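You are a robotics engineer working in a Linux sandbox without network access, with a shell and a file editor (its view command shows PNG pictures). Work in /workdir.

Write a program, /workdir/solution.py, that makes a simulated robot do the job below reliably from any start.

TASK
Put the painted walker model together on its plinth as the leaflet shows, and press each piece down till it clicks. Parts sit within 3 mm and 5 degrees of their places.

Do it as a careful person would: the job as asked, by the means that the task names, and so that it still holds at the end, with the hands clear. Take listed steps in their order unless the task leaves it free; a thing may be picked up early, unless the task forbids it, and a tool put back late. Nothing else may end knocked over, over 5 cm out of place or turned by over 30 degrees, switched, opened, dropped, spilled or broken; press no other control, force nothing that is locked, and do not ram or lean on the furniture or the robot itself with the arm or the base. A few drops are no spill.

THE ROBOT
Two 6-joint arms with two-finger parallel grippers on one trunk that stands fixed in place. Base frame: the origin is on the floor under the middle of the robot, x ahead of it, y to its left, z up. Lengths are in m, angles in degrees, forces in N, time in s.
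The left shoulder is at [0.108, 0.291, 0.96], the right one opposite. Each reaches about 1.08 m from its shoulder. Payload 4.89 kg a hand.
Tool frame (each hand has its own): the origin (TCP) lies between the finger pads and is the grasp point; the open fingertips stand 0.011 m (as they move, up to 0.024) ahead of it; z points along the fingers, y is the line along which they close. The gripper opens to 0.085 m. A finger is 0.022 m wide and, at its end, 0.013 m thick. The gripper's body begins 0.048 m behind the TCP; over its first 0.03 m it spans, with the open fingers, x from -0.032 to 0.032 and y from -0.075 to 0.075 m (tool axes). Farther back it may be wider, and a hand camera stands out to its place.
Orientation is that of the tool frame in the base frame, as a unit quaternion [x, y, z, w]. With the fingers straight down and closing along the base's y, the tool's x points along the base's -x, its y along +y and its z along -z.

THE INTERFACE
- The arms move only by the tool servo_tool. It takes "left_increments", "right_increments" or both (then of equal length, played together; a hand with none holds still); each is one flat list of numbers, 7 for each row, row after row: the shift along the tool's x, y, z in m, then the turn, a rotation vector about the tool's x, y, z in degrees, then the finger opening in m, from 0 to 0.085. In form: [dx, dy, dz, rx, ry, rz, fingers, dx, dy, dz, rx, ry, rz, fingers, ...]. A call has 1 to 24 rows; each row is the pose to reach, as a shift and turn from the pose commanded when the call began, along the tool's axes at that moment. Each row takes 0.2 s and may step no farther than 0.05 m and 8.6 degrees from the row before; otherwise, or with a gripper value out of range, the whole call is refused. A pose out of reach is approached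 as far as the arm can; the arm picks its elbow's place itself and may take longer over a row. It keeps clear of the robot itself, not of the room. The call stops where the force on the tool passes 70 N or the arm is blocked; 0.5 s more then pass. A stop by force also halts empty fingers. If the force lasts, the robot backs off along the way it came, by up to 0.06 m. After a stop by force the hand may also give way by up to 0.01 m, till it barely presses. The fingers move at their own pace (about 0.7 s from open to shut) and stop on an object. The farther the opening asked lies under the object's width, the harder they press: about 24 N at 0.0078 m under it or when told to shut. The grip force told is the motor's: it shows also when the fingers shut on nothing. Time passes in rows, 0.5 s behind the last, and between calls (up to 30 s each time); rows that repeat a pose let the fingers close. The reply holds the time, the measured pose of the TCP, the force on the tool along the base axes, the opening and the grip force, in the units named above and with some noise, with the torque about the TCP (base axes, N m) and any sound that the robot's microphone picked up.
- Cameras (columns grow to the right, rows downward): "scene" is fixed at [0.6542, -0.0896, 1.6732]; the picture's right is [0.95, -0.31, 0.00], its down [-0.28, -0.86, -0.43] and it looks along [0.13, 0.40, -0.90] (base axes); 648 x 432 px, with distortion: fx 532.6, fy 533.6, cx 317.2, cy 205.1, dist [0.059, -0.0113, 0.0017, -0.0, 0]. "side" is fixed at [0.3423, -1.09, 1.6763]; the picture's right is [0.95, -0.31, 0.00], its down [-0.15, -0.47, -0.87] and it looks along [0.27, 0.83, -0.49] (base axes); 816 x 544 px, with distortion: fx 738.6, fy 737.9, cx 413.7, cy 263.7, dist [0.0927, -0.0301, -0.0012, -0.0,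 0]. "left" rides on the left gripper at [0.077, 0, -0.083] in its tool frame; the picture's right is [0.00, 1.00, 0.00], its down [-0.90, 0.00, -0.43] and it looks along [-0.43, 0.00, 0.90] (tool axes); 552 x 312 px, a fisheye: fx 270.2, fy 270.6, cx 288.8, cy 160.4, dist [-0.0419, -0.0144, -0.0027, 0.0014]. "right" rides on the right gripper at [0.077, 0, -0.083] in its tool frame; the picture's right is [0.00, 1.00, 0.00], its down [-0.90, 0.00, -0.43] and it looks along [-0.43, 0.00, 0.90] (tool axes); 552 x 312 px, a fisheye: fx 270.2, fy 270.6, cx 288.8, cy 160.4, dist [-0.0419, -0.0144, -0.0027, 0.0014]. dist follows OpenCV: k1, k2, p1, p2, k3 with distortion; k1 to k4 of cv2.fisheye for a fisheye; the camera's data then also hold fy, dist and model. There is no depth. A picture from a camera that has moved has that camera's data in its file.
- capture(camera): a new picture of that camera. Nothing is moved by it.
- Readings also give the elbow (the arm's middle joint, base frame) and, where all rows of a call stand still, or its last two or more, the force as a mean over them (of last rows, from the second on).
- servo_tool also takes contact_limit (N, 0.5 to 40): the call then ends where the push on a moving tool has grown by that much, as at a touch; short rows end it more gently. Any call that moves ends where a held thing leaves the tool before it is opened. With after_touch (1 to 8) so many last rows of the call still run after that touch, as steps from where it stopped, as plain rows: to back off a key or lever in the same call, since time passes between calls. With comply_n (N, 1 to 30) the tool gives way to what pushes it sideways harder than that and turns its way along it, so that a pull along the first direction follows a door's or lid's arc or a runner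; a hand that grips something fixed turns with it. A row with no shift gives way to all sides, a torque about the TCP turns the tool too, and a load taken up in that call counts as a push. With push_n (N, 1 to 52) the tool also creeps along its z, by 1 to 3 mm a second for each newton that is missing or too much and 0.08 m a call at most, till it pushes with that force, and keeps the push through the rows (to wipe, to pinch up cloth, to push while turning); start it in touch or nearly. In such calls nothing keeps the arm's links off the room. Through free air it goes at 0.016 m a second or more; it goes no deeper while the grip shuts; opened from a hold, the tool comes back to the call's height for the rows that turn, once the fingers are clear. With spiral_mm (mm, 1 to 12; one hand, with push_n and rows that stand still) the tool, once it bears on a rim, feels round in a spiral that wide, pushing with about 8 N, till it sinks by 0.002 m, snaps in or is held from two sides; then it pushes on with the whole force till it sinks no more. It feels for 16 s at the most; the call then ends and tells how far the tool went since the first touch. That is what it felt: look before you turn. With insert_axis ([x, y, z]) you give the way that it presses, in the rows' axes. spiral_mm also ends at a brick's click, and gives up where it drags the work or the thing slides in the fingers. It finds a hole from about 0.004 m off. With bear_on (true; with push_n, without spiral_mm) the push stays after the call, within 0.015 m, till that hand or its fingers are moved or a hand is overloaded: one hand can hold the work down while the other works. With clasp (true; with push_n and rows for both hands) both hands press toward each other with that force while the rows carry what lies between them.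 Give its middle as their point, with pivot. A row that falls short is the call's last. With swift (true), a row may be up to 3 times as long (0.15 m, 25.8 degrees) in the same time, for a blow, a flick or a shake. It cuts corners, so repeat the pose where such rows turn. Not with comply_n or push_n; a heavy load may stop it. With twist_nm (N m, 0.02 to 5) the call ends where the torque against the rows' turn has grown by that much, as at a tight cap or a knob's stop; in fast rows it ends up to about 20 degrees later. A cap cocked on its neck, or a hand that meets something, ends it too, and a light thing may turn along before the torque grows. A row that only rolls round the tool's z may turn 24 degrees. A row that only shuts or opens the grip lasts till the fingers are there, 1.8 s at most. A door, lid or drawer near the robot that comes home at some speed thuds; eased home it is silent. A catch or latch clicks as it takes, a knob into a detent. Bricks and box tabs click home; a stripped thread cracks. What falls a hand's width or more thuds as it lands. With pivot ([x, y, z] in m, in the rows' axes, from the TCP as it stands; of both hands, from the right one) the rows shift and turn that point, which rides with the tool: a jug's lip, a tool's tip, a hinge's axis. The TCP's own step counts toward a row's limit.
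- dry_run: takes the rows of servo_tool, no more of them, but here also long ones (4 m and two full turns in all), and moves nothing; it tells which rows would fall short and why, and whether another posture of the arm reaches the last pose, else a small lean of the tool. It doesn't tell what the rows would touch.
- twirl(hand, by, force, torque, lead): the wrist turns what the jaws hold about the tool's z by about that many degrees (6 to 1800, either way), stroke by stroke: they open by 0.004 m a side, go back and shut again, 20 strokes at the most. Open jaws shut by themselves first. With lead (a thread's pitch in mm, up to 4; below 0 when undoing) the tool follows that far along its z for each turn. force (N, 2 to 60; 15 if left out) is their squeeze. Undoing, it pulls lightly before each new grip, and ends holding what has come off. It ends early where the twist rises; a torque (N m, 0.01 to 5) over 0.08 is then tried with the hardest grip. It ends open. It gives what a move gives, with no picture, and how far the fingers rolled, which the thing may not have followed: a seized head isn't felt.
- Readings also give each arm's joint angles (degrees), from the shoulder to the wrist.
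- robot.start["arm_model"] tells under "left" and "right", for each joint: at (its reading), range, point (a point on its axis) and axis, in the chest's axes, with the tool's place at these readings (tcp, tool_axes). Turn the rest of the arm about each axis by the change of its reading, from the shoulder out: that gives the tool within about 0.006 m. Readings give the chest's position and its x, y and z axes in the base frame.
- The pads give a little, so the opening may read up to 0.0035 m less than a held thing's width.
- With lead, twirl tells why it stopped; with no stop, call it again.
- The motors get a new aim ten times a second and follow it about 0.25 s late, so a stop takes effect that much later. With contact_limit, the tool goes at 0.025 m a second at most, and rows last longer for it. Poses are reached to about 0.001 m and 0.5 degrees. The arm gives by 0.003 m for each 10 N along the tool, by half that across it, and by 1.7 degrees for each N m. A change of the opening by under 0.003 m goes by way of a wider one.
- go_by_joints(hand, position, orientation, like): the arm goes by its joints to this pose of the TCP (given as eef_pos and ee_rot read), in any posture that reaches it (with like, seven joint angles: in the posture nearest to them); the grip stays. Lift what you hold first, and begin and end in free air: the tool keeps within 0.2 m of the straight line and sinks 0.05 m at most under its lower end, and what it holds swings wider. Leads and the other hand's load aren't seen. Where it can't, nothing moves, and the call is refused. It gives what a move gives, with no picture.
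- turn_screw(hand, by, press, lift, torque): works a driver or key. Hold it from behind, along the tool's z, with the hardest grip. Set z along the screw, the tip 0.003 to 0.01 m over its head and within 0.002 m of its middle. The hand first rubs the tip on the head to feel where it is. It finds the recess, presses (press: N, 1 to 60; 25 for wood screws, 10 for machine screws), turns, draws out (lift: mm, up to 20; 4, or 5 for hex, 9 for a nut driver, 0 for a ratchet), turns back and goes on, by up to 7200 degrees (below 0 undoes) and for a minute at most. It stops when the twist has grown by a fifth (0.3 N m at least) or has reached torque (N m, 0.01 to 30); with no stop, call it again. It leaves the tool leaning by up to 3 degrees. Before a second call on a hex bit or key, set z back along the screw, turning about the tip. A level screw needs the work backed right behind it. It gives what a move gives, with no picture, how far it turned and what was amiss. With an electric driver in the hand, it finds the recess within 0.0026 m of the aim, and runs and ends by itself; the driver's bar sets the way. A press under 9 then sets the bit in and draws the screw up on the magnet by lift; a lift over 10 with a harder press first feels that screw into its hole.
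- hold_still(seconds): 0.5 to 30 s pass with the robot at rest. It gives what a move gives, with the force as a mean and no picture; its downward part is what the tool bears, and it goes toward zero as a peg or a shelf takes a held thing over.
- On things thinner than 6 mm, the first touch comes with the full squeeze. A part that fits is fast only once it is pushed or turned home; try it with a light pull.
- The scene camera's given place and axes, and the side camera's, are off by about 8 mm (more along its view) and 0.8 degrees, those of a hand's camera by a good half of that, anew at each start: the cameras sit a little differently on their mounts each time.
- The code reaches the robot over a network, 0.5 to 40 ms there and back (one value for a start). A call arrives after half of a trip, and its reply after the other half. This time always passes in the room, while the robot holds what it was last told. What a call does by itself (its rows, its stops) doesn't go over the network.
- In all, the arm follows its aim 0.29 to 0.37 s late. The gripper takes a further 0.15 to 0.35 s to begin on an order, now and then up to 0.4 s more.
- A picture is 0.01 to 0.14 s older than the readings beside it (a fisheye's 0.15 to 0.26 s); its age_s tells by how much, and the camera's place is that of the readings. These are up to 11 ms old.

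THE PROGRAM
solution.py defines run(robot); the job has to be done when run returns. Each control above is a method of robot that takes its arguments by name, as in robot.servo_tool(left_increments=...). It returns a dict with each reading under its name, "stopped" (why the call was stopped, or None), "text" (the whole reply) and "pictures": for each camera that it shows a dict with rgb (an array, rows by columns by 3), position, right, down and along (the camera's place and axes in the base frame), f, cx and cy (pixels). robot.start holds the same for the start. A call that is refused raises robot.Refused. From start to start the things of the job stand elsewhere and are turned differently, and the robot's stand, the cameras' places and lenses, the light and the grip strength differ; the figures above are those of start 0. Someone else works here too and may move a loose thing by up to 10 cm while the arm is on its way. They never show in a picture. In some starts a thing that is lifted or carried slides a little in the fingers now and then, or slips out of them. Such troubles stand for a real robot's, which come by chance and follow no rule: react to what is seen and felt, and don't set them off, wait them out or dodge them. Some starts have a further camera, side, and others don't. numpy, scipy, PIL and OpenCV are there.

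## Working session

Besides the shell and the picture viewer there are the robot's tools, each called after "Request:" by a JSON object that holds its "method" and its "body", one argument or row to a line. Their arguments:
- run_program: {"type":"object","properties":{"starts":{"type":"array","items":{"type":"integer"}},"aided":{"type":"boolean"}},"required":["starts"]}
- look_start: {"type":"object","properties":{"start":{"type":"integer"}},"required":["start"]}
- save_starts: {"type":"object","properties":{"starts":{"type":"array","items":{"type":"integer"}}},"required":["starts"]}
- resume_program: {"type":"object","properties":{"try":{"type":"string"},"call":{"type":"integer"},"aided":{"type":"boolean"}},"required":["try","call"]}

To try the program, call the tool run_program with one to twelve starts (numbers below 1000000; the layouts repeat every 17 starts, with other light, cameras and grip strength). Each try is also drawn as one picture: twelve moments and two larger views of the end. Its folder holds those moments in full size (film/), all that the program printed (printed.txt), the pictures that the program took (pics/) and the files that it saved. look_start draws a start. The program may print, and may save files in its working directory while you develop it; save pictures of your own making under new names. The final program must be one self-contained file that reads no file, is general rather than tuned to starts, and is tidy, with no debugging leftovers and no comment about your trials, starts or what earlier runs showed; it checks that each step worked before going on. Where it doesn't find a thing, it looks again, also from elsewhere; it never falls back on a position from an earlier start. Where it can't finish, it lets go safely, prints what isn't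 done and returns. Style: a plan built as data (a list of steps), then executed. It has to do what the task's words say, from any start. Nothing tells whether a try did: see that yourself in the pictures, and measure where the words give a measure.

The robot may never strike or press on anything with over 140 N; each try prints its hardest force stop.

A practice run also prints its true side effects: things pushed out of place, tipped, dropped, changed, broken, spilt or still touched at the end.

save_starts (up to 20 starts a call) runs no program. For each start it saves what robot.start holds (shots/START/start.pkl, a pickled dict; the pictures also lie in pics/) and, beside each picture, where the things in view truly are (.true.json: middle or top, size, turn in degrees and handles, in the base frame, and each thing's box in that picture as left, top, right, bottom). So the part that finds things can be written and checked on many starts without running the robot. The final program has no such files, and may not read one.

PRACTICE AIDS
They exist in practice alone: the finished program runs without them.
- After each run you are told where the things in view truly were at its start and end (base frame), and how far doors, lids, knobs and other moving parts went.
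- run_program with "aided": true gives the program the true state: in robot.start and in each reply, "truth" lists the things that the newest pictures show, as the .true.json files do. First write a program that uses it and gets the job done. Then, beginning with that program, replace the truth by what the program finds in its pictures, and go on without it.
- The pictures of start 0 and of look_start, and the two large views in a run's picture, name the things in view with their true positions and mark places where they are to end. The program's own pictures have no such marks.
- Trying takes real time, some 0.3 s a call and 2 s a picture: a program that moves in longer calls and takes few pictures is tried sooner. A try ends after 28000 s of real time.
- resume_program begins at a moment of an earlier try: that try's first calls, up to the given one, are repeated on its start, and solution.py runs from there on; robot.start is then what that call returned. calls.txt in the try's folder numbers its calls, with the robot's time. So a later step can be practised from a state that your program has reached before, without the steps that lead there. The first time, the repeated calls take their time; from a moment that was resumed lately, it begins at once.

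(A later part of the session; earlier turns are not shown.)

Request:
{"method": "run_program", "body": {
  "starts": [1019,1020,1021,1022,1023,1024,1025,1026,1027,1028]
}}

```text
start 1019: the program ran to its end; ended at 760 s after 353 calls; force stops 0; side effects: none; picture: runs/025_start1019/film.png
truly, at the start (base frame, m): walker plinth middle [0.694, 0.28, 0.763], turned -86.0 degrees; red leg middle [0.93, 0.418, 0.772], turned -70.0 degrees; yellow leg middle [0.843, 0.109, 0.772], turned -153.0 degrees; hip block middle [0.86, 0.508, 0.752], turned -103.0 degrees; green torso middle [0.832, 0.31, 0.762], turned -150.0 degrees; cream cockpit middle [0.722, 0.515, 0.756], turned 15.0 degrees; black engine middle [0.829, 0.169, 0.756], turned -134.0 degrees; copper exhaust pipe middle [0.697, 0.068, 0.759], turned 152.0 degrees; copper exhaust pipe middle [0.732, 0.161, 0.759], turned 54.0 degrees; drill arm middle [0.933, 0.338, 0.769], turned -21.0 degrees; red shoulder dome middle [0.707, 0.416, 0.748], turned 116.0 degrees; claw arm middle [0.913, 0.199, 0.769], turned 130.0 degrees; yellow shoulder dome middle [0.906, 0.068, 0.748], turned -133.0 degrees; white signal pod middle [0.667, 0.163, 0.751], turned 72.0 degrees; radar dish middle [0.792, 0.435, 0.75], turned -5.0 degrees; portcullis middle [0.735, -0.064, 0.767], turned -90.0 degrees
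truly, at the end (base frame, m): walker plinth middle [0.691, 0.278, 0.763], turned -86.0 degrees; red leg middle [0.687, 0.298, 0.795], turned -86.0 degrees; yellow leg middle [0.69, 0.258, 0.795], turned -85.0 degrees; hip block middle [0.692, 0.278, 0.833], turned 94.0 degrees; green torso middle [0.692, 0.278, 0.861], turned -86.0 degrees; cream cockpit middle [0.662, 0.276, 0.861], turned -86.0 degrees; black engine middle [0.721, 0.28, 0.861], turned 95.0 degrees; copper exhaust pipe middle [0.722, 0.268, 0.889], turned 33.0 degrees; copper exhaust pipe middle [0.72, 0.292, 0.889], turned 12.0 degrees; drill arm middle [0.667, 0.32, 0.85], turned -86.0 degrees; red shoulder dome middle [0.689, 0.322, 0.881], turned 12.0 degrees; claw arm middle [0.674, 0.233, 0.85], turned -87.0 degrees; yellow shoulder dome middle [0.695, 0.234, 0.881], turned 122.0 degrees; white signal pod middle [0.692, 0.278, 0.888], turned 94.0 degrees; radar dish middle [0.692, 0.278, 0.902], turned -21.0 degrees; red thumb nut middle [0.372, 0.775, 0.824], turned 0.0 degrees

start 1020: the program ran to its end; ended at 654 s after 310 calls; force stops 0; side effects: none; picture: runs/025_start1020/film.png
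truly, at the start (base frame, m): walker plinth middle [0.717, 0.225, 0.763], turned -89.0 degrees; red leg middle [0.669, 0.335, 0.772], turned -179.0 degrees; yellow leg middle [0.692, 0.042, 0.772], turned -37.0 degrees; hip block middle [0.968, 0.401, 0.752], turned -32.0 degrees; green torso middle [0.941, 0.23, 0.762], turned -62.0 degrees; cream cockpit middle [0.769, 0.352, 0.756], turned -165.0 degrees; black engine middle [0.88, 0.043, 0.756], turned 163.0 degrees; copper exhaust pipe middle [0.795, 0.075, 0.759], turned 160.0 degrees; copper exhaust pipe middle [0.905, 0.144, 0.759], turned -112.0 degrees; drill arm middle [0.874, 0.483, 0.769], turned 127.0 degrees; red shoulder dome middle [0.83, 0.371, 0.748], turned -166.0 degrees; claw arm middle [0.838, 0.174, 0.769], turned -31.0 degrees; yellow shoulder dome middle [0.788, 0.01, 0.748], turned 114.0 degrees; white signal pod middle [0.849, 0.293, 0.751], turned -62.0 degrees; radar dish middle [0.73, 0.446, 0.75], turned -137.0 degrees; round battlement middle [0.678, -0.04, 0.749], turned -90.0 degrees
truly, at the end (base frame, m): walker plinth middle [0.713, 0.224, 0.763], turned -90.0 degrees; red leg middle [0.711, 0.243, 0.795], turned -90.0 degrees; yellow leg middle [0.711, 0.204, 0.795], turned -90.0 degrees; hip block middle [0.714, 0.223, 0.833], turned -89.0 degrees; green torso middle [0.714, 0.223, 0.861], turned -89.0 degrees; cream cockpit middle [0.684, 0.223, 0.861], turned -89.0 degrees; black engine middle [0.743, 0.224, 0.861], turned 91.0 degrees; copper exhaust pipe middle [0.743, 0.212, 0.889], turned 85.0 degrees; copper exhaust pipe middle [0.743, 0.236, 0.889], turned -115.0 degrees; drill arm middle [0.691, 0.266, 0.85], turned -89.0 degrees; red shoulder dome middle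 [0.714, 0.267, 0.881], turned 103.0 degrees; claw arm middle [0.693, 0.179, 0.85], turned -89.0 degrees; yellow shoulder dome middle [0.715, 0.179, 0.881], turned 111.0 degrees; white signal pod middle [0.714, 0.223, 0.888], turned -89.0 degrees; radar dish middle [0.714, 0.223, 0.902], turned -168.0 degrees; extractor grille middle [0.3, 0.725, 0.827], turned 0.0 degrees

start 1021: the program ran to its end; ended at 825 s after 369 calls; force stops 0; side effects: none; picture: runs/025_start1021/film.png
truly, at the start (base frame, m): walker plinth middle [0.754, 0.276, 0.763], turned -91.0 degrees; red leg middle [0.737, 0.436, 0.772], turned 37.0 degrees; yellow leg middle [0.996, 0.247, 0.772], turned 162.0 degrees; hip block middle [0.8, 0.58, 0.752], turned -33.0 degrees; green torso middle [0.892, 0.361, 0.762], turned 166.0 degrees; cream cockpit middle [0.834, 0.505, 0.756], turned 159.0 degrees; black engine middle [0.808, 0.142, 0.756], turned -90.0 degrees; copper exhaust pipe middle [0.709, 0.11, 0.759], turned -43.0 degrees; copper exhaust pipe middle [0.807, 0.386, 0.759], turned 168.0 degrees; drill arm middle [0.892, 0.071, 0.769], turned 80.0 degrees; red shoulder dome middle [0.979, 0.319, 0.748], turned -90.0 degrees; claw arm middle [0.873, 0.208, 0.769], turned 65.0 degrees; yellow shoulder dome middle [0.683, 0.169, 0.748], turned -12.0 degrees; white signal pod middle [0.742, 0.158, 0.751], turned -30.0 degrees; radar dish middle [0.762, 0.514, 0.75], turned -62.0 degrees; round battlement middle [0.728, 0.01, 0.749], turned -90.0 degrees
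truly, at the end (base frame, m): walker plinth middle [0.751, 0.276, 0.763], turned -91.0 degrees; red leg middle [0.749, 0.296, 0.795], turned -90.0 degrees; yellow leg middle [0.749, 0.256, 0.795], turned -90.0 degrees; hip block middle [0.753, 0.276, 0.833], turned 89.0 degrees; green torso middle [0.752, 0.276, 0.861], turned -91.0 degrees; cream cockpit middle [0.722, 0.276, 0.861], turned -91.0 degrees; black engine middle [0.782, 0.275, 0.861], turned -90.0 degrees; copper exhaust pipe middle [0.782, 0.287, 0.889], turned -31.0 degrees; copper exhaust pipe middle [0.781, 0.263, 0.889], turned 79.0 degrees; drill arm middle [0.731, 0.32, 0.85], turned -91.0 degrees; red shoulder dome middle [0.753, 0.32, 0.881], turned 178.0 degrees; claw arm middle [0.731, 0.232, 0.85], turned -90.0 degrees; yellow shoulder dome middle [0.752, 0.232, 0.881], turned -133.0 degrees; white signal pod middle [0.753, 0.276, 0.888], turned -91.0 degrees; radar dish middle [0.753, 0.276, 0.902], turned -70.0 degrees; red thumb nut middle [0.422, 0.775, 0.824], turned 0.0 degrees

start 1022: the program ran to its end; ended at 679 s after 318 calls; force stops 0; side effects: none; picture: runs/025_start1022/film.png
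truly, at the start (base frame, m): walker plinth middle [0.712, 0.275, 0.763], turned -90.0 degrees; red leg middle [0.665, 0.464, 0.772], turned -21.0 degrees; yellow leg middle [0.879, 0.07, 0.772], turned 154.0 degrees; hip block middle [0.904, 0.513, 0.752], turned 24.0 degrees; green torso middle [0.835, 0.293, 0.762], turned -95.0 degrees; cream cockpit middle [0.898, 0.126, 0.756], turned 145.0 degrees; black engine middle [0.709, 0.093, 0.756], turned -116.0 degrees; copper exhaust pipe middle [0.623, 0.266, 0.759], turned 8.0 degrees; copper exhaust pipe middle [0.913, 0.202, 0.759], turned -73.0 degrees; drill arm middle [0.829, 0.416, 0.769], turned -140.0 degrees; red shoulder dome middle [0.753, 0.483, 0.748], turned -54.0 degrees; claw arm middle [0.94, 0.259, 0.769], turned 86.0 degrees; yellow shoulder dome middle [0.825, 0.162, 0.748], turned -138.0 degrees; white signal pod middle [0.776, 0.05, 0.751], turned 175.0 degrees; radar dish middle [0.718, 0.404, 0.75], turned 52.0 degrees; round battlement middle [0.678, 0.01, 0.749], turned -90.0 degrees
truly, at the end (base frame, m): walker plinth middle [0.708, 0.274, 0.763], turned -90.0 degrees; red leg middle [0.705, 0.294, 0.795], turned -90.0 degrees; yellow leg middle [0.705, 0.254, 0.795], turned -90.0 degrees; hip block middle [0.708, 0.274, 0.833], turned -90.0 degrees; green torso middle [0.708, 0.274, 0.861], turned -90.0 degrees; cream cockpit middle [0.678, 0.274, 0.861], turned -90.0 degrees; black engine middle [0.737, 0.274, 0.861], turned -90.0 degrees; copper exhaust pipe middle [0.737, 0.262, 0.889], turned 82.0 degrees; copper exhaust pipe middle [0.738, 0.286, 0.889], turned -14.0 degrees; drill arm middle [0.686, 0.317, 0.85], turned -90.0 degrees; red shoulder dome middle [0.709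, 0.318, 0.881], turned 22.0 degrees; claw arm middle [0.687, 0.23, 0.85], turned -90.0 degrees; yellow shoulder dome middle [0.708, 0.23, 0.881], turned 145.0 degrees; white signal pod middle [0.708, 0.274, 0.888], turned -91.0 degrees; radar dish middle [0.708, 0.274, 0.902], turned 22.0 degrees; cork holder middle [0.3, 0.775, 0.868], turned 0.0 degrees

start 1023: the program ran to its end; ended at 780 s after 350 calls; force stops 0; side effects: none; picture: runs/025_start1023/film.png
truly, at the start (base frame, m): walker plinth middle [0.711, 0.29, 0.763], turned -105.0 degrees; red leg middle [0.974, 0.297, 0.772], turned -22.0 degrees; yellow leg middle [0.971, 0.075, 0.772], turned -7.0 degrees; hip block middle [0.702, 0.459, 0.752], turned 32.0 degrees; green torso middle [0.863, 0.3, 0.762], turned -79.0 degrees; cream cockpit middle [0.88, 0.491, 0.756], turned -111.0 degrees; black engine middle [0.808, 0.105, 0.756], turned 94.0 degrees; copper exhaust pipe middle [0.736, 0.138, 0.759], turned -142.0 degrees; copper exhaust pipe middle [0.819, 0.162, 0.759], turned 68.0 degrees; drill arm middle [0.796, 0.445, 0.769], turned 93.0 degrees; red shoulder dome middle [0.972, 0.379, 0.748], turned 158.0 degrees; claw arm middle [0.931, 0.153, 0.769], turned 174.0 degrees; yellow shoulder dome middle [0.84, 0.213, 0.748], turned -153.0 degrees; white signal pod middle [0.653, 0.15, 0.751], turned 67.0 degrees; radar dish middle [0.75, 0.539, 0.75], turned -146.0 degrees; round battlement middle [0.678, 0.01, 0.749], turned -90.0 degrees
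truly, at the end (base frame, m): walker plinth middle [0.71, 0.289, 0.763], turned -105.0 degrees; red leg middle [0.712, 0.309, 0.795], turned -105.0 degrees; yellow leg middle [0.702, 0.27, 0.795], turned -105.0 degrees; hip block middle [0.71, 0.289, 0.833], turned 75.0 degrees; green torso middle [0.71, 0.289, 0.861], turned -105.0 degrees; cream cockpit middle [0.681, 0.296, 0.861], turned -105.0 degrees; black engine middle [0.738, 0.281, 0.861], turned -105.0 degrees; copper exhaust pipe middle [0.735, 0.269, 0.889], turned -53.0 degrees; copper exhaust pipe middle [0.741, 0.292, 0.889], turned 34.0 degrees; drill arm middle [0.7, 0.336, 0.85], turned -105.0 degrees; red shoulder dome middle [0.722, 0.331, 0.881], turned -126.0 degrees; claw arm middle [0.678, 0.252, 0.85], turned -106.0 degrees; yellow shoulder dome middle [0.699, 0.246, 0.881], turned -94.0 degrees; white signal pod middle [0.71, 0.288, 0.888], turned 75.0 degrees; radar dish middle [0.71, 0.288, 0.902], turned 136.0 degrees; red thumb nut middle [0.372, 0.775, 0.824], turned 0.0 degrees

start 1024: the program ran to its end; ended at 858 s after 389 calls; force stops 0; side effects: none; picture: runs/025_start1024/film.png
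truly, at the start (base frame, m): walker plinth middle [0.799, 0.179, 0.763], turned -83.0 degrees; red leg middle [1.05, 0.266, 0.772], turned 152.0 degrees; yellow leg middle [0.945, -0.03, 0.772], turned 33.0 degrees; hip block middle [0.811, 0.366, 0.752], turned -41.0 degrees; green torso middle [0.937, 0.172, 0.762], turned 19.0 degrees; cream cockpit middle [0.753, 0.444, 0.756], turned 0.0 degrees; black engine middle [0.798, 0.041, 0.756], turned -168.0 degrees; copper exhaust pipe middle [0.864, 0.067, 0.759], turned -27.0 degrees; copper exhaust pipe middle [1.072, 0.218, 0.759], turned -33.0 degrees; drill arm middle [0.93, 0.314, 0.769], turned 141.0 degrees; red shoulder dome middle [0.943, 0.44, 0.748], turned 171.0 degrees; claw arm middle [0.928, 0.064, 0.769], turned -175.0 degrees; yellow shoulder dome middle [0.823, -0.022, 0.748], turned -133.0 degrees; white signal pod middle [0.766, -0.009, 0.751], turned -21.0 degrees; radar dish middle [0.742, 0.307, 0.75], turned -91.0 degrees; red thumb nut middle [0.472, 0.675, 0.824], turned 0.0 degrees
truly, at the end (base frame, m): walker plinth middle [0.797, 0.178, 0.763], turned -83.0 degrees; red leg middle [0.792, 0.198, 0.795], turned -83.0 degrees; yellow leg middle [0.797, 0.158, 0.795], turned -83.0 degrees; hip block middle [0.798, 0.179, 0.833], turned -83.0 degrees; green torso middle [0.798, 0.178, 0.861], turned -82.0 degrees; cream cockpit middle [0.768, 0.174, 0.861], turned -83.0 degrees; black engine middle [0.827, 0.182, 0.861], turned 97.0 degrees; copper exhaust pipe middle [0.826, 0.194, 0.889], turned -22.0 degrees; copper exhaust pipe middle [0.829, 0.17, 0.889], turned -27.0 degrees; drill arm middle [0.77, 0.219, 0.85], turned -83.0 degrees; red shoulder dome middle [0.793,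 0.222, 0.881], turned 84.0 degrees; claw arm middle [0.783, 0.132, 0.85], turned -83.0 degrees; yellow shoulder dome middle [0.804, 0.135, 0.881], turned 158.0 degrees; white signal pod middle [0.798, 0.179, 0.888], turned 98.0 degrees; radar dish middle [0.798, 0.179, 0.902], turned -145.0 degrees; spray extractor middle [0.4, 0.675, 0.783], turned 0.0 degrees

start 1025: the program ran to its end; ended at 726 s after 350 calls; force stops 0; side effects: none; picture: runs/025_start1025/film.png
truly, at the start (base frame, m): walker plinth middle [0.762, 0.275, 0.763], turned -90.0 degrees; red leg middle [0.946, 0.363, 0.772], turned 65.0 degrees; yellow leg middle [0.795, 0.136, 0.772], turned 15.0 degrees; hip block middle [0.735, 0.403, 0.752], turned -44.0 degrees; green torso middle [0.849, 0.421, 0.762], turned -32.0 degrees; cream cockpit middle [0.99, 0.491, 0.756], turned 103.0 degrees; black engine middle [1.016, 0.199, 0.756], turned -119.0 degrees; copper exhaust pipe middle [0.882, 0.139, 0.759], turned 4.0 degrees; copper exhaust pipe middle [0.682, 0.391, 0.759], turned -168.0 degrees; drill arm middle [0.727, 0.487, 0.769], turned 7.0 degrees; red shoulder dome middle [1.024, 0.413, 0.748], turned 107.0 degrees; claw arm middle [0.903, 0.246, 0.769], turned 115.0 degrees; yellow shoulder dome middle [0.879, 0.056, 0.748], turned -88.0 degrees; white signal pod middle [0.731, 0.091, 0.751], turned -150.0 degrees; radar dish middle [0.795, 0.558, 0.75], turned -83.0 degrees; round battlement middle [0.728, 0.01, 0.749], turned -90.0 degrees
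truly, at the end (base frame, m): walker plinth middle [0.759, 0.274, 0.763], turned -90.0 degrees; red leg middle [0.756, 0.294, 0.795], turned -90.0 degrees; yellow leg middle [0.757, 0.254, 0.795], turned -91.0 degrees; hip block middle [0.76, 0.274, 0.833], turned -90.0 degrees; green torso middle [0.759, 0.274, 0.861], turned -90.0 degrees; cream cockpit middle [0.729, 0.274, 0.861], turned -90.0 degrees; black engine middle [0.789, 0.274, 0.861], turned -90.0 degrees; copper exhaust pipe middle [0.789, 0.286, 0.889], turned 19.0 degrees; copper exhaust pipe middle [0.789, 0.262, 0.889], turned 158.0 degrees; drill arm middle [0.737, 0.317, 0.85], turned -90.0 degrees; red shoulder dome middle [0.76, 0.318, 0.881], turned 16.0 degrees; claw arm middle [0.739, 0.23, 0.85], turned -90.0 degrees; yellow shoulder dome middle [0.76, 0.23, 0.881], turned 179.0 degrees; white signal pod middle [0.76, 0.274, 0.888], turned -90.0 degrees; radar dish middle [0.76, 0.274, 0.902], turned -102.0 degrees; cork holder middle [0.35, 0.775, 0.868], turned 0.0 degrees

start 1026: the program ran to its end; ended at 687 s after 325 calls; force stops 0; side effects: none; picture: runs/025_start1026/film.png
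truly, at the start (base frame, m): walker plinth middle [0.712, 0.272, 0.763], turned -84.0 degrees; red leg middle [0.889, 0.473, 0.772], turned -29.0 degrees; yellow leg middle [0.951, 0.071, 0.772], turned 91.0 degrees; hip block middle [0.806, 0.46, 0.752], turned 26.0 degrees; green torso middle [0.839, 0.3, 0.762], turned -92.0 degrees; cream cockpit middle [0.719, 0.393, 0.756], turned 154.0 degrees; black engine middle [0.676, 0.153, 0.756], turned -10.0 degrees; copper exhaust pipe middle [0.861, 0.211, 0.759], turned 91.0 degrees; copper exhaust pipe middle [0.821, 0.395, 0.759], turned -43.0 degrees; drill arm middle [0.688, 0.519, 0.769], turned -155.0 degrees; red shoulder dome middle [0.938, 0.414, 0.748], turned 18.0 degrees; claw arm middle [0.759, 0.118, 0.769], turned -90.0 degrees; yellow shoulder dome middle [0.842, 0.06, 0.748], turned 179.0 degrees; white signal pod middle [0.765, 0.06, 0.751], turned 166.0 degrees; radar dish middle [0.796, 0.577, 0.75], turned -100.0 degrees; red thumb nut middle [0.372, 0.775, 0.824], turned 0.0 degrees
truly, at the end (base frame, m): walker plinth middle [0.709, 0.273, 0.763], turned -83.0 degrees; red leg middle [0.705, 0.293, 0.795], turned -84.0 degrees; yellow leg middle [0.709, 0.253, 0.795], turned -83.0 degrees; hip block middle [0.71, 0.274, 0.833], turned -83.0 degrees; green torso middle [0.71, 0.273, 0.861], turned -83.0 degrees; cream cockpit middle [0.68, 0.27, 0.861], turned -83.0 degrees; black engine middle [0.739, 0.277, 0.861], turned -84.0 degrees; copper exhaust pipe middle [0.738, 0.289, 0.889], turned 80.0 degrees; copper exhaust pipe middle [0.74, 0.265, 0.889], turned -128.0 degrees; drill arm middle [0.683, 0.314, 0.85], turned -84.0 degrees; red shoulder dome middle [0.705, 0.317,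 0.881], turned -72.0 degrees; claw arm middle [0.694, 0.227, 0.85], turned -83.0 degrees; yellow shoulder dome middle [0.716, 0.23, 0.881], turned 107.0 degrees; white signal pod middle [0.71, 0.273, 0.888], turned -83.0 degrees; radar dish middle [0.71, 0.273, 0.902], turned -109.0 degrees; red thumb nut middle [0.372, 0.775, 0.824], turned 0.0 degrees

start 1027: the program ran to its end; ended at 857 s after 395 calls; force stops 0; side effects: none; picture: runs/025_start1027/film.png
truly, at the start (base frame, m): walker plinth middle [0.812, 0.175, 0.763], turned -90.0 degrees; red leg middle [0.894, 0.434, 0.772], turned -172.0 degrees; yellow leg middle [1.053, -0.021, 0.772], turned -85.0 degrees; hip block middle [0.808, 0.311, 0.752], turned 93.0 degrees; green torso middle [1.007, 0.173, 0.762], turned -18.0 degrees; cream cockpit middle [0.942, 0.384, 0.756], turned -137.0 degrees; black engine middle [0.757, 0.046, 0.756], turned 128.0 degrees; copper exhaust pipe middle [0.794, -0.042, 0.759], turned -102.0 degrees; copper exhaust pipe middle [0.862, -0.055, 0.759], turned 12.0 degrees; drill arm middle [0.948, 0.273, 0.769], turned -3.0 degrees; red shoulder dome middle [0.823, 0.038, 0.748], turned 0.0 degrees; claw arm middle [0.997, 0.046, 0.769], turned -27.0 degrees; yellow shoulder dome middle [0.878, -0.01, 0.748], turned -93.0 degrees; white signal pod middle [0.744, -0.023, 0.751], turned -152.0 degrees; radar dish middle [0.786, 0.39, 0.75], turned -177.0 degrees; round battlement middle [0.778, -0.09, 0.749], turned -90.0 degrees
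truly, at the end (base frame, m): walker plinth middle [0.811, 0.175, 0.763], turned -90.0 degrees; red leg middle [0.808, 0.195, 0.795], turned -91.0 degrees; yellow leg middle [0.808, 0.155, 0.795], turned -91.0 degrees; hip block middle [0.811, 0.174, 0.833], turned 90.0 degrees; green torso middle [0.811, 0.174, 0.861], turned -90.0 degrees; cream cockpit middle [0.781, 0.175, 0.861], turned -90.0 degrees; black engine middle [0.84, 0.174, 0.861], turned 90.0 degrees; copper exhaust pipe middle [0.84, 0.186, 0.889], turned -129.0 degrees; copper exhaust pipe middle [0.84, 0.162, 0.889], turned -170.0 degrees; drill arm middle [0.789, 0.218, 0.85], turned -91.0 degrees; red shoulder dome middle [0.812, 0.218, 0.881], turned -68.0 degrees; claw arm middle [0.79, 0.131, 0.85], turned -91.0 degrees; yellow shoulder dome middle [0.811, 0.13, 0.881], turned -123.0 degrees; white signal pod middle [0.811, 0.174, 0.888], turned -91.0 degrees; radar dish middle [0.811, 0.174, 0.902], turned 168.0 degrees; spray extractor middle [0.4, 0.675, 0.783], turned 0.0 degrees

start 1028: the program ran to its end; ended at 715 s after 333 calls; force stops 0; side effects: none; picture: runs/025_start1028/film.png
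truly, at the start (base frame, m): walker plinth middle [0.728, 0.176, 0.763], turned -94.0 degrees; red leg middle [0.726, 0.039, 0.772], turned 70.0 degrees; yellow leg middle [0.834, 0.202, 0.772], turned 43.0 degrees; hip block middle [0.926, 0.307, 0.752], turned 83.0 degrees; green torso middle [0.938, 0.11, 0.762], turned 7.0 degrees; cream cockpit middle [0.747, 0.407, 0.756], turned -68.0 degrees; black engine middle [0.851, 0.3, 0.756], turned -8.0 degrees; copper exhaust pipe middle [0.664, 0.067, 0.759], turned 78.0 degrees; copper exhaust pipe middle [0.841, 0.053, 0.759], turned -145.0 degrees; drill arm middle [0.88, 0.398, 0.769], turned 25.0 degrees; red shoulder dome middle [0.65, 0.341, 0.748], turned 173.0 degrees; claw arm middle [0.953, 0.004, 0.769], turned 93.0 degrees; yellow shoulder dome middle [0.653, -0.024, 0.748], turned -160.0 degrees; white signal pod middle [0.843, 0.101, 0.751], turned 149.0 degrees; radar dish middle [0.777, 0.343, 0.75], turned -78.0 degrees; round battlement middle [0.678, -0.09, 0.749], turned -90.0 degrees
truly, at the end (base frame, m): walker plinth middle [0.724, 0.175, 0.763], turned -94.0 degrees; red leg middle [0.723, 0.195, 0.795], turned -94.0 degrees; yellow leg middle [0.72, 0.155, 0.795], turned -94.0 degrees; hip block middle [0.725, 0.175, 0.833], turned -94.0 degrees; green torso middle [0.724, 0.175, 0.861], turned -93.0 degrees; cream cockpit middle [0.694, 0.177, 0.861], turned -94.0 degrees; black engine middle [0.754, 0.173, 0.861], turned -93.0 degrees; copper exhaust pipe middle [0.753, 0.161, 0.889], turned -43.0 degrees; copper exhaust pipe middle [0.755, 0.185, 0.889], turned 178.0 degrees; drill arm middle [0.705, 0.219, 0.85], turned -93.0 degrees; red shoulder dome middle [0.727, 0.219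, 0.881], turned 76.0 degrees; claw arm middle [0.701, 0.132, 0.85], turned -94.0 degrees; yellow shoulder dome middle [0.722, 0.131, 0.881], turned 133.0 degrees; white signal pod middle [0.725, 0.175, 0.888], turned 86.0 degrees; radar dish middle [0.725, 0.175, 0.902], turned -128.0 degrees; extractor grille middle [0.3, 0.675, 0.827], turned 0.0 degrees
```

```bash
cd /workdir/dev; export OMP_NUM_THREADS=1 OPENBLAS_NUM_THREADS=1; python3 odd.py 025 | cut -c1-170
```

```text
== 025_start1019 layout 16 fitted 14 calls 352 min model r 0.54 min seat r 0.41 
   85 slipped hip block tool=(854.5 503.2 842.8) sounds=
   97 found  hip block 0.58 at (859.8 509.2 740.8) tilt 0 ['0.58@0', '0.58@0', '0.58@1']
== 025_start1020 layout 0 fitted 14 calls 309 min model r 0.53 min seat r 0.39 
== 025_start1021 layout 1 fitted 14 calls 368 min model r 0.48 min seat r 0.48 
   51 found  radar dish 0.16 at (941.0 5.1 740.8) tilt 0 ['0.16@0', '0.07@371', '0.03@420']
   175 hover cockpit hold d(-0.7 -0.1 2.4) turn(0.3 -2.0 -0.6) r 0.45 w 24.9
   208 slipped exhaust pipe tool=(807.5 387.4 954.1) sounds=
   220 found  exhaust pipe 0.62 at (807.4 386.3 740.8) tilt 0 ['0.14@29', '0.14@32', '0.12@32']
== 025_start1022 layout 2 fitted 14 calls 317 min model r 0.54 min seat r 0.46 
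   128 hover engine hold d(-0.3 -0.1 3.5) turn(0.3 -0.6 -0.3) r 0.52 w 41.8
   224 hover claw arm hold d(2.8 0.2 1.8) turn(-0.3 3.1 0.2) r 0.42 w 20.0
   283 hover signal pod hold d(0.4 0.1 3.0) turn(-0.1 0.8 0.3) r 0.49 w 34.3
== 025_start1023 layout 3 fitted 14 calls 349 min model r 0.53 min seat r 0.42 
   117 closed torso w 0.0/33.9 [-0.4 -0.5 -0.2 |-0.1 -0.2 0.1] F(-0.6 -0.3 -0.1)
   118 missed torso tool=(864.1 300.0 779.5) take=(863.7 299.5 779.3) force=(0.0 0.1 0.4)
   130 found  torso 0.65 at (934.6 311.1 741.2) tilt 0 ['0.48@37', '0.46@0', '0.39@5']
   141 touch torso (-0.2 0.4 -0.5) F(-0.5 -0.6 4.6) w34.1 
   142 press torso (-0.2 0.5 -1.1) F(-0.6 -0.2 1.1) w34.1 heard: snap
== 025_start1024 layout 4 fitted 14 calls 388 min model r 0.53 min seat r 0.35 
   215 slipped exhaust pipe tool=(797.3 312.0 967.2) sounds=
   227 found  exhaust pipe 0.68 at (795.5 311.2 740.7) tilt 0 ['0.28@12', '0.28@11', '0.26@10']
   290 slipped red dome tool=(941.5 438.1 869.9) sounds=
   310 found  red dome 0.77 at (957.2 419.8 740.7) tilt 0 ['0.77@0', '0.77@0', '0.77@1']
   319 hover red dome hold d(-0.3 0.1 -2.4) turn(-0.1 -0.7 -0.0) r 0.35 w 27.5
== 025_start1025 layout 5 fitted 14 calls 349 min model r 0.54 min seat r 0.35 
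   108 touch hip block (0.4 -0.1 1.0) F(-1.2 0.8 0.7) w21.8 
   109 press hip block (0.6 -0.0 -0.4) F(1.3 -1.1 13.7) w21.8 heard: snap
== 025_start1026 layout 6 fitted 14 calls 324 min model r 0.51 min seat r 0.49 
   119 touch torso (-0.7 1.0 5.4) F(0.0 0.3 -1.1) w33.7 
== 025_start1027 layout 7 fitted 14 calls 394 min model r 0.55 min seat r 0.36 
   53 calibrated yellow leg right [-0.62  1.86 -2.33 -0.26 -0.12 -0.36] [811.9  174.62 740.54] [0.92 0.96 0.97]
   62 hover yellow leg hold d(4.1 0.3 2.7) turn(-0.1 0.9 0.4) r 0.48 w 18.0
   78 hover torso hold d(0.4 0.1 3.5) turn(-0.0 -1.3 -0.1) r 0.26 w 33.9
   151 touch hip block (-0.4 -0.4 5.7) F(-0.0 0.5 2.3) w60.1 
   158 touch hip block (-0.3 0.3 3.1) F(1.2 0.0 -0.1) w60.1 
   159 press hip block (-0.2 0.2 -1.4) F(-0.7 -1.7 5.4) w60.1 heard: snap
   173 hover torso hold d(-0.8 -0.2 7.3) turn(0.3 -0.7 0.3) r 0.51 w 33.9
== 025_start1028 layout 8 fitted 14 calls 332 min model r 0.54 min seat r 0.40 
```

```bash
cd /workdir; ls; ls src dev runs | head -150; wc -l src/*
```

```text
dev
pics
runs
shots
solution.py
src
start0
v
dev:
base.py
build.py
cache_011_start0.pkl
cache_011_start11.pkl
cache_011_start13.pkl
cache_011_start2.pkl
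cache_012_start21.pkl
cache_012_start22.pkl
cache_012_start24.pkl
cache_012_start25.pkl
cache_012_start26.pkl
cache_012_start27.pkl
cache_012_start29.pkl
cache_012_start30.pkl
cache_013_start29.pkl
cache_013_start34.pkl
cache_013_start35.pkl
cache_013_start36.pkl
cache_013_start37.pkl
cache_013_start45.pkl
cache_013_start48.pkl
cache_013_start49.pkl
cache_013_start50.pkl
calib.py
cam.py
crops.py
data.py
dome_tail.py
drop_tail.py
edit.py
ev.py
final_021.py
find.pkl
fitm.py
fitted.json
fix11.npy
fix16.npy
forget_tail.py
geo.py
holds.pkl
holds2.pkl
hov.py
j1001.py
leaf.py
leaflets.pkl
lib.py
mkresume.py
models.py
odd.py
rec_tail.py
recal_011_start0.pkl
recal_011_start11.pkl
recal_011_start13.pkl
recal_011_start2.pkl
recal_012_start21.pkl
recal_012_start22.pkl
recal_012_start24.pkl
recal_012_start25.pkl
recal_012_start26.pkl
recal_012_start27.pkl
recal_012_start29.pkl
recal_012_start30.pkl
recal_013_start29.pkl
recal_013_start34.pkl
recal_013_start35.pkl
recal_013_start36.pkl
recal_013_start37.pkl
recal_013_start45.pkl
recal_013_start48.pkl
recal_013_start49.pkl
recal_013_start50.pkl
replay.py
resume_tail.py
src_011
src_012
src_013
src_016
src_017
src_021
src_025
state.py
survey_fit.pkl
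t_1001.py
t_27.py
t_7.py
t_area.py
t_b.py
t_bal.py
t_cal.py
t_cal2.py
t_cal3.py
t_cal4.py
t_cal5.py
t_cal6.py
t_cal7.py
t_cock.py
t_cone.py
t_conf.py
t_conf2.py
t_dome.py
t_fall.py
t_find.py
t_fit.py
t_flip.py
t_gen.py
t_hand.py
t_hem.py
t_hold.py
t_hold2.py
t_hold3.py
t_hover.py
t_hv.py
t_lay.py
t_leaf.py
t_leg.py
t_mem.py
t_plan.py
t_plinth.py
t_rank.py
t_re.py
t_re2.py
t_re3.py
t_roll.py
t_size.py
t_slide.py
t_surv.py
t_sym.py
t_terms2.py
t_tone.py
t_tone2.py
t_tour.py
t_tries.py
t_var.py
t_w.py
t_w2.py
terms.py
tones.pkl

runs:
002_start8
003_start0
004_start11
004_start16
005_start11
005_start16
006_start11
007_start11
008_start0
008_start1
   67 src/10_math.py
  143 src/20_shape.py
   82 src/30_parts.py
   84 src/35_kit.py
   33 src/40_hand.py
  229 src/50_view.py
  236 src/60_find.py
  146 src/70_arm.py
  327 src/80_room.py
  502 src/90_job.py
 1849 total
```

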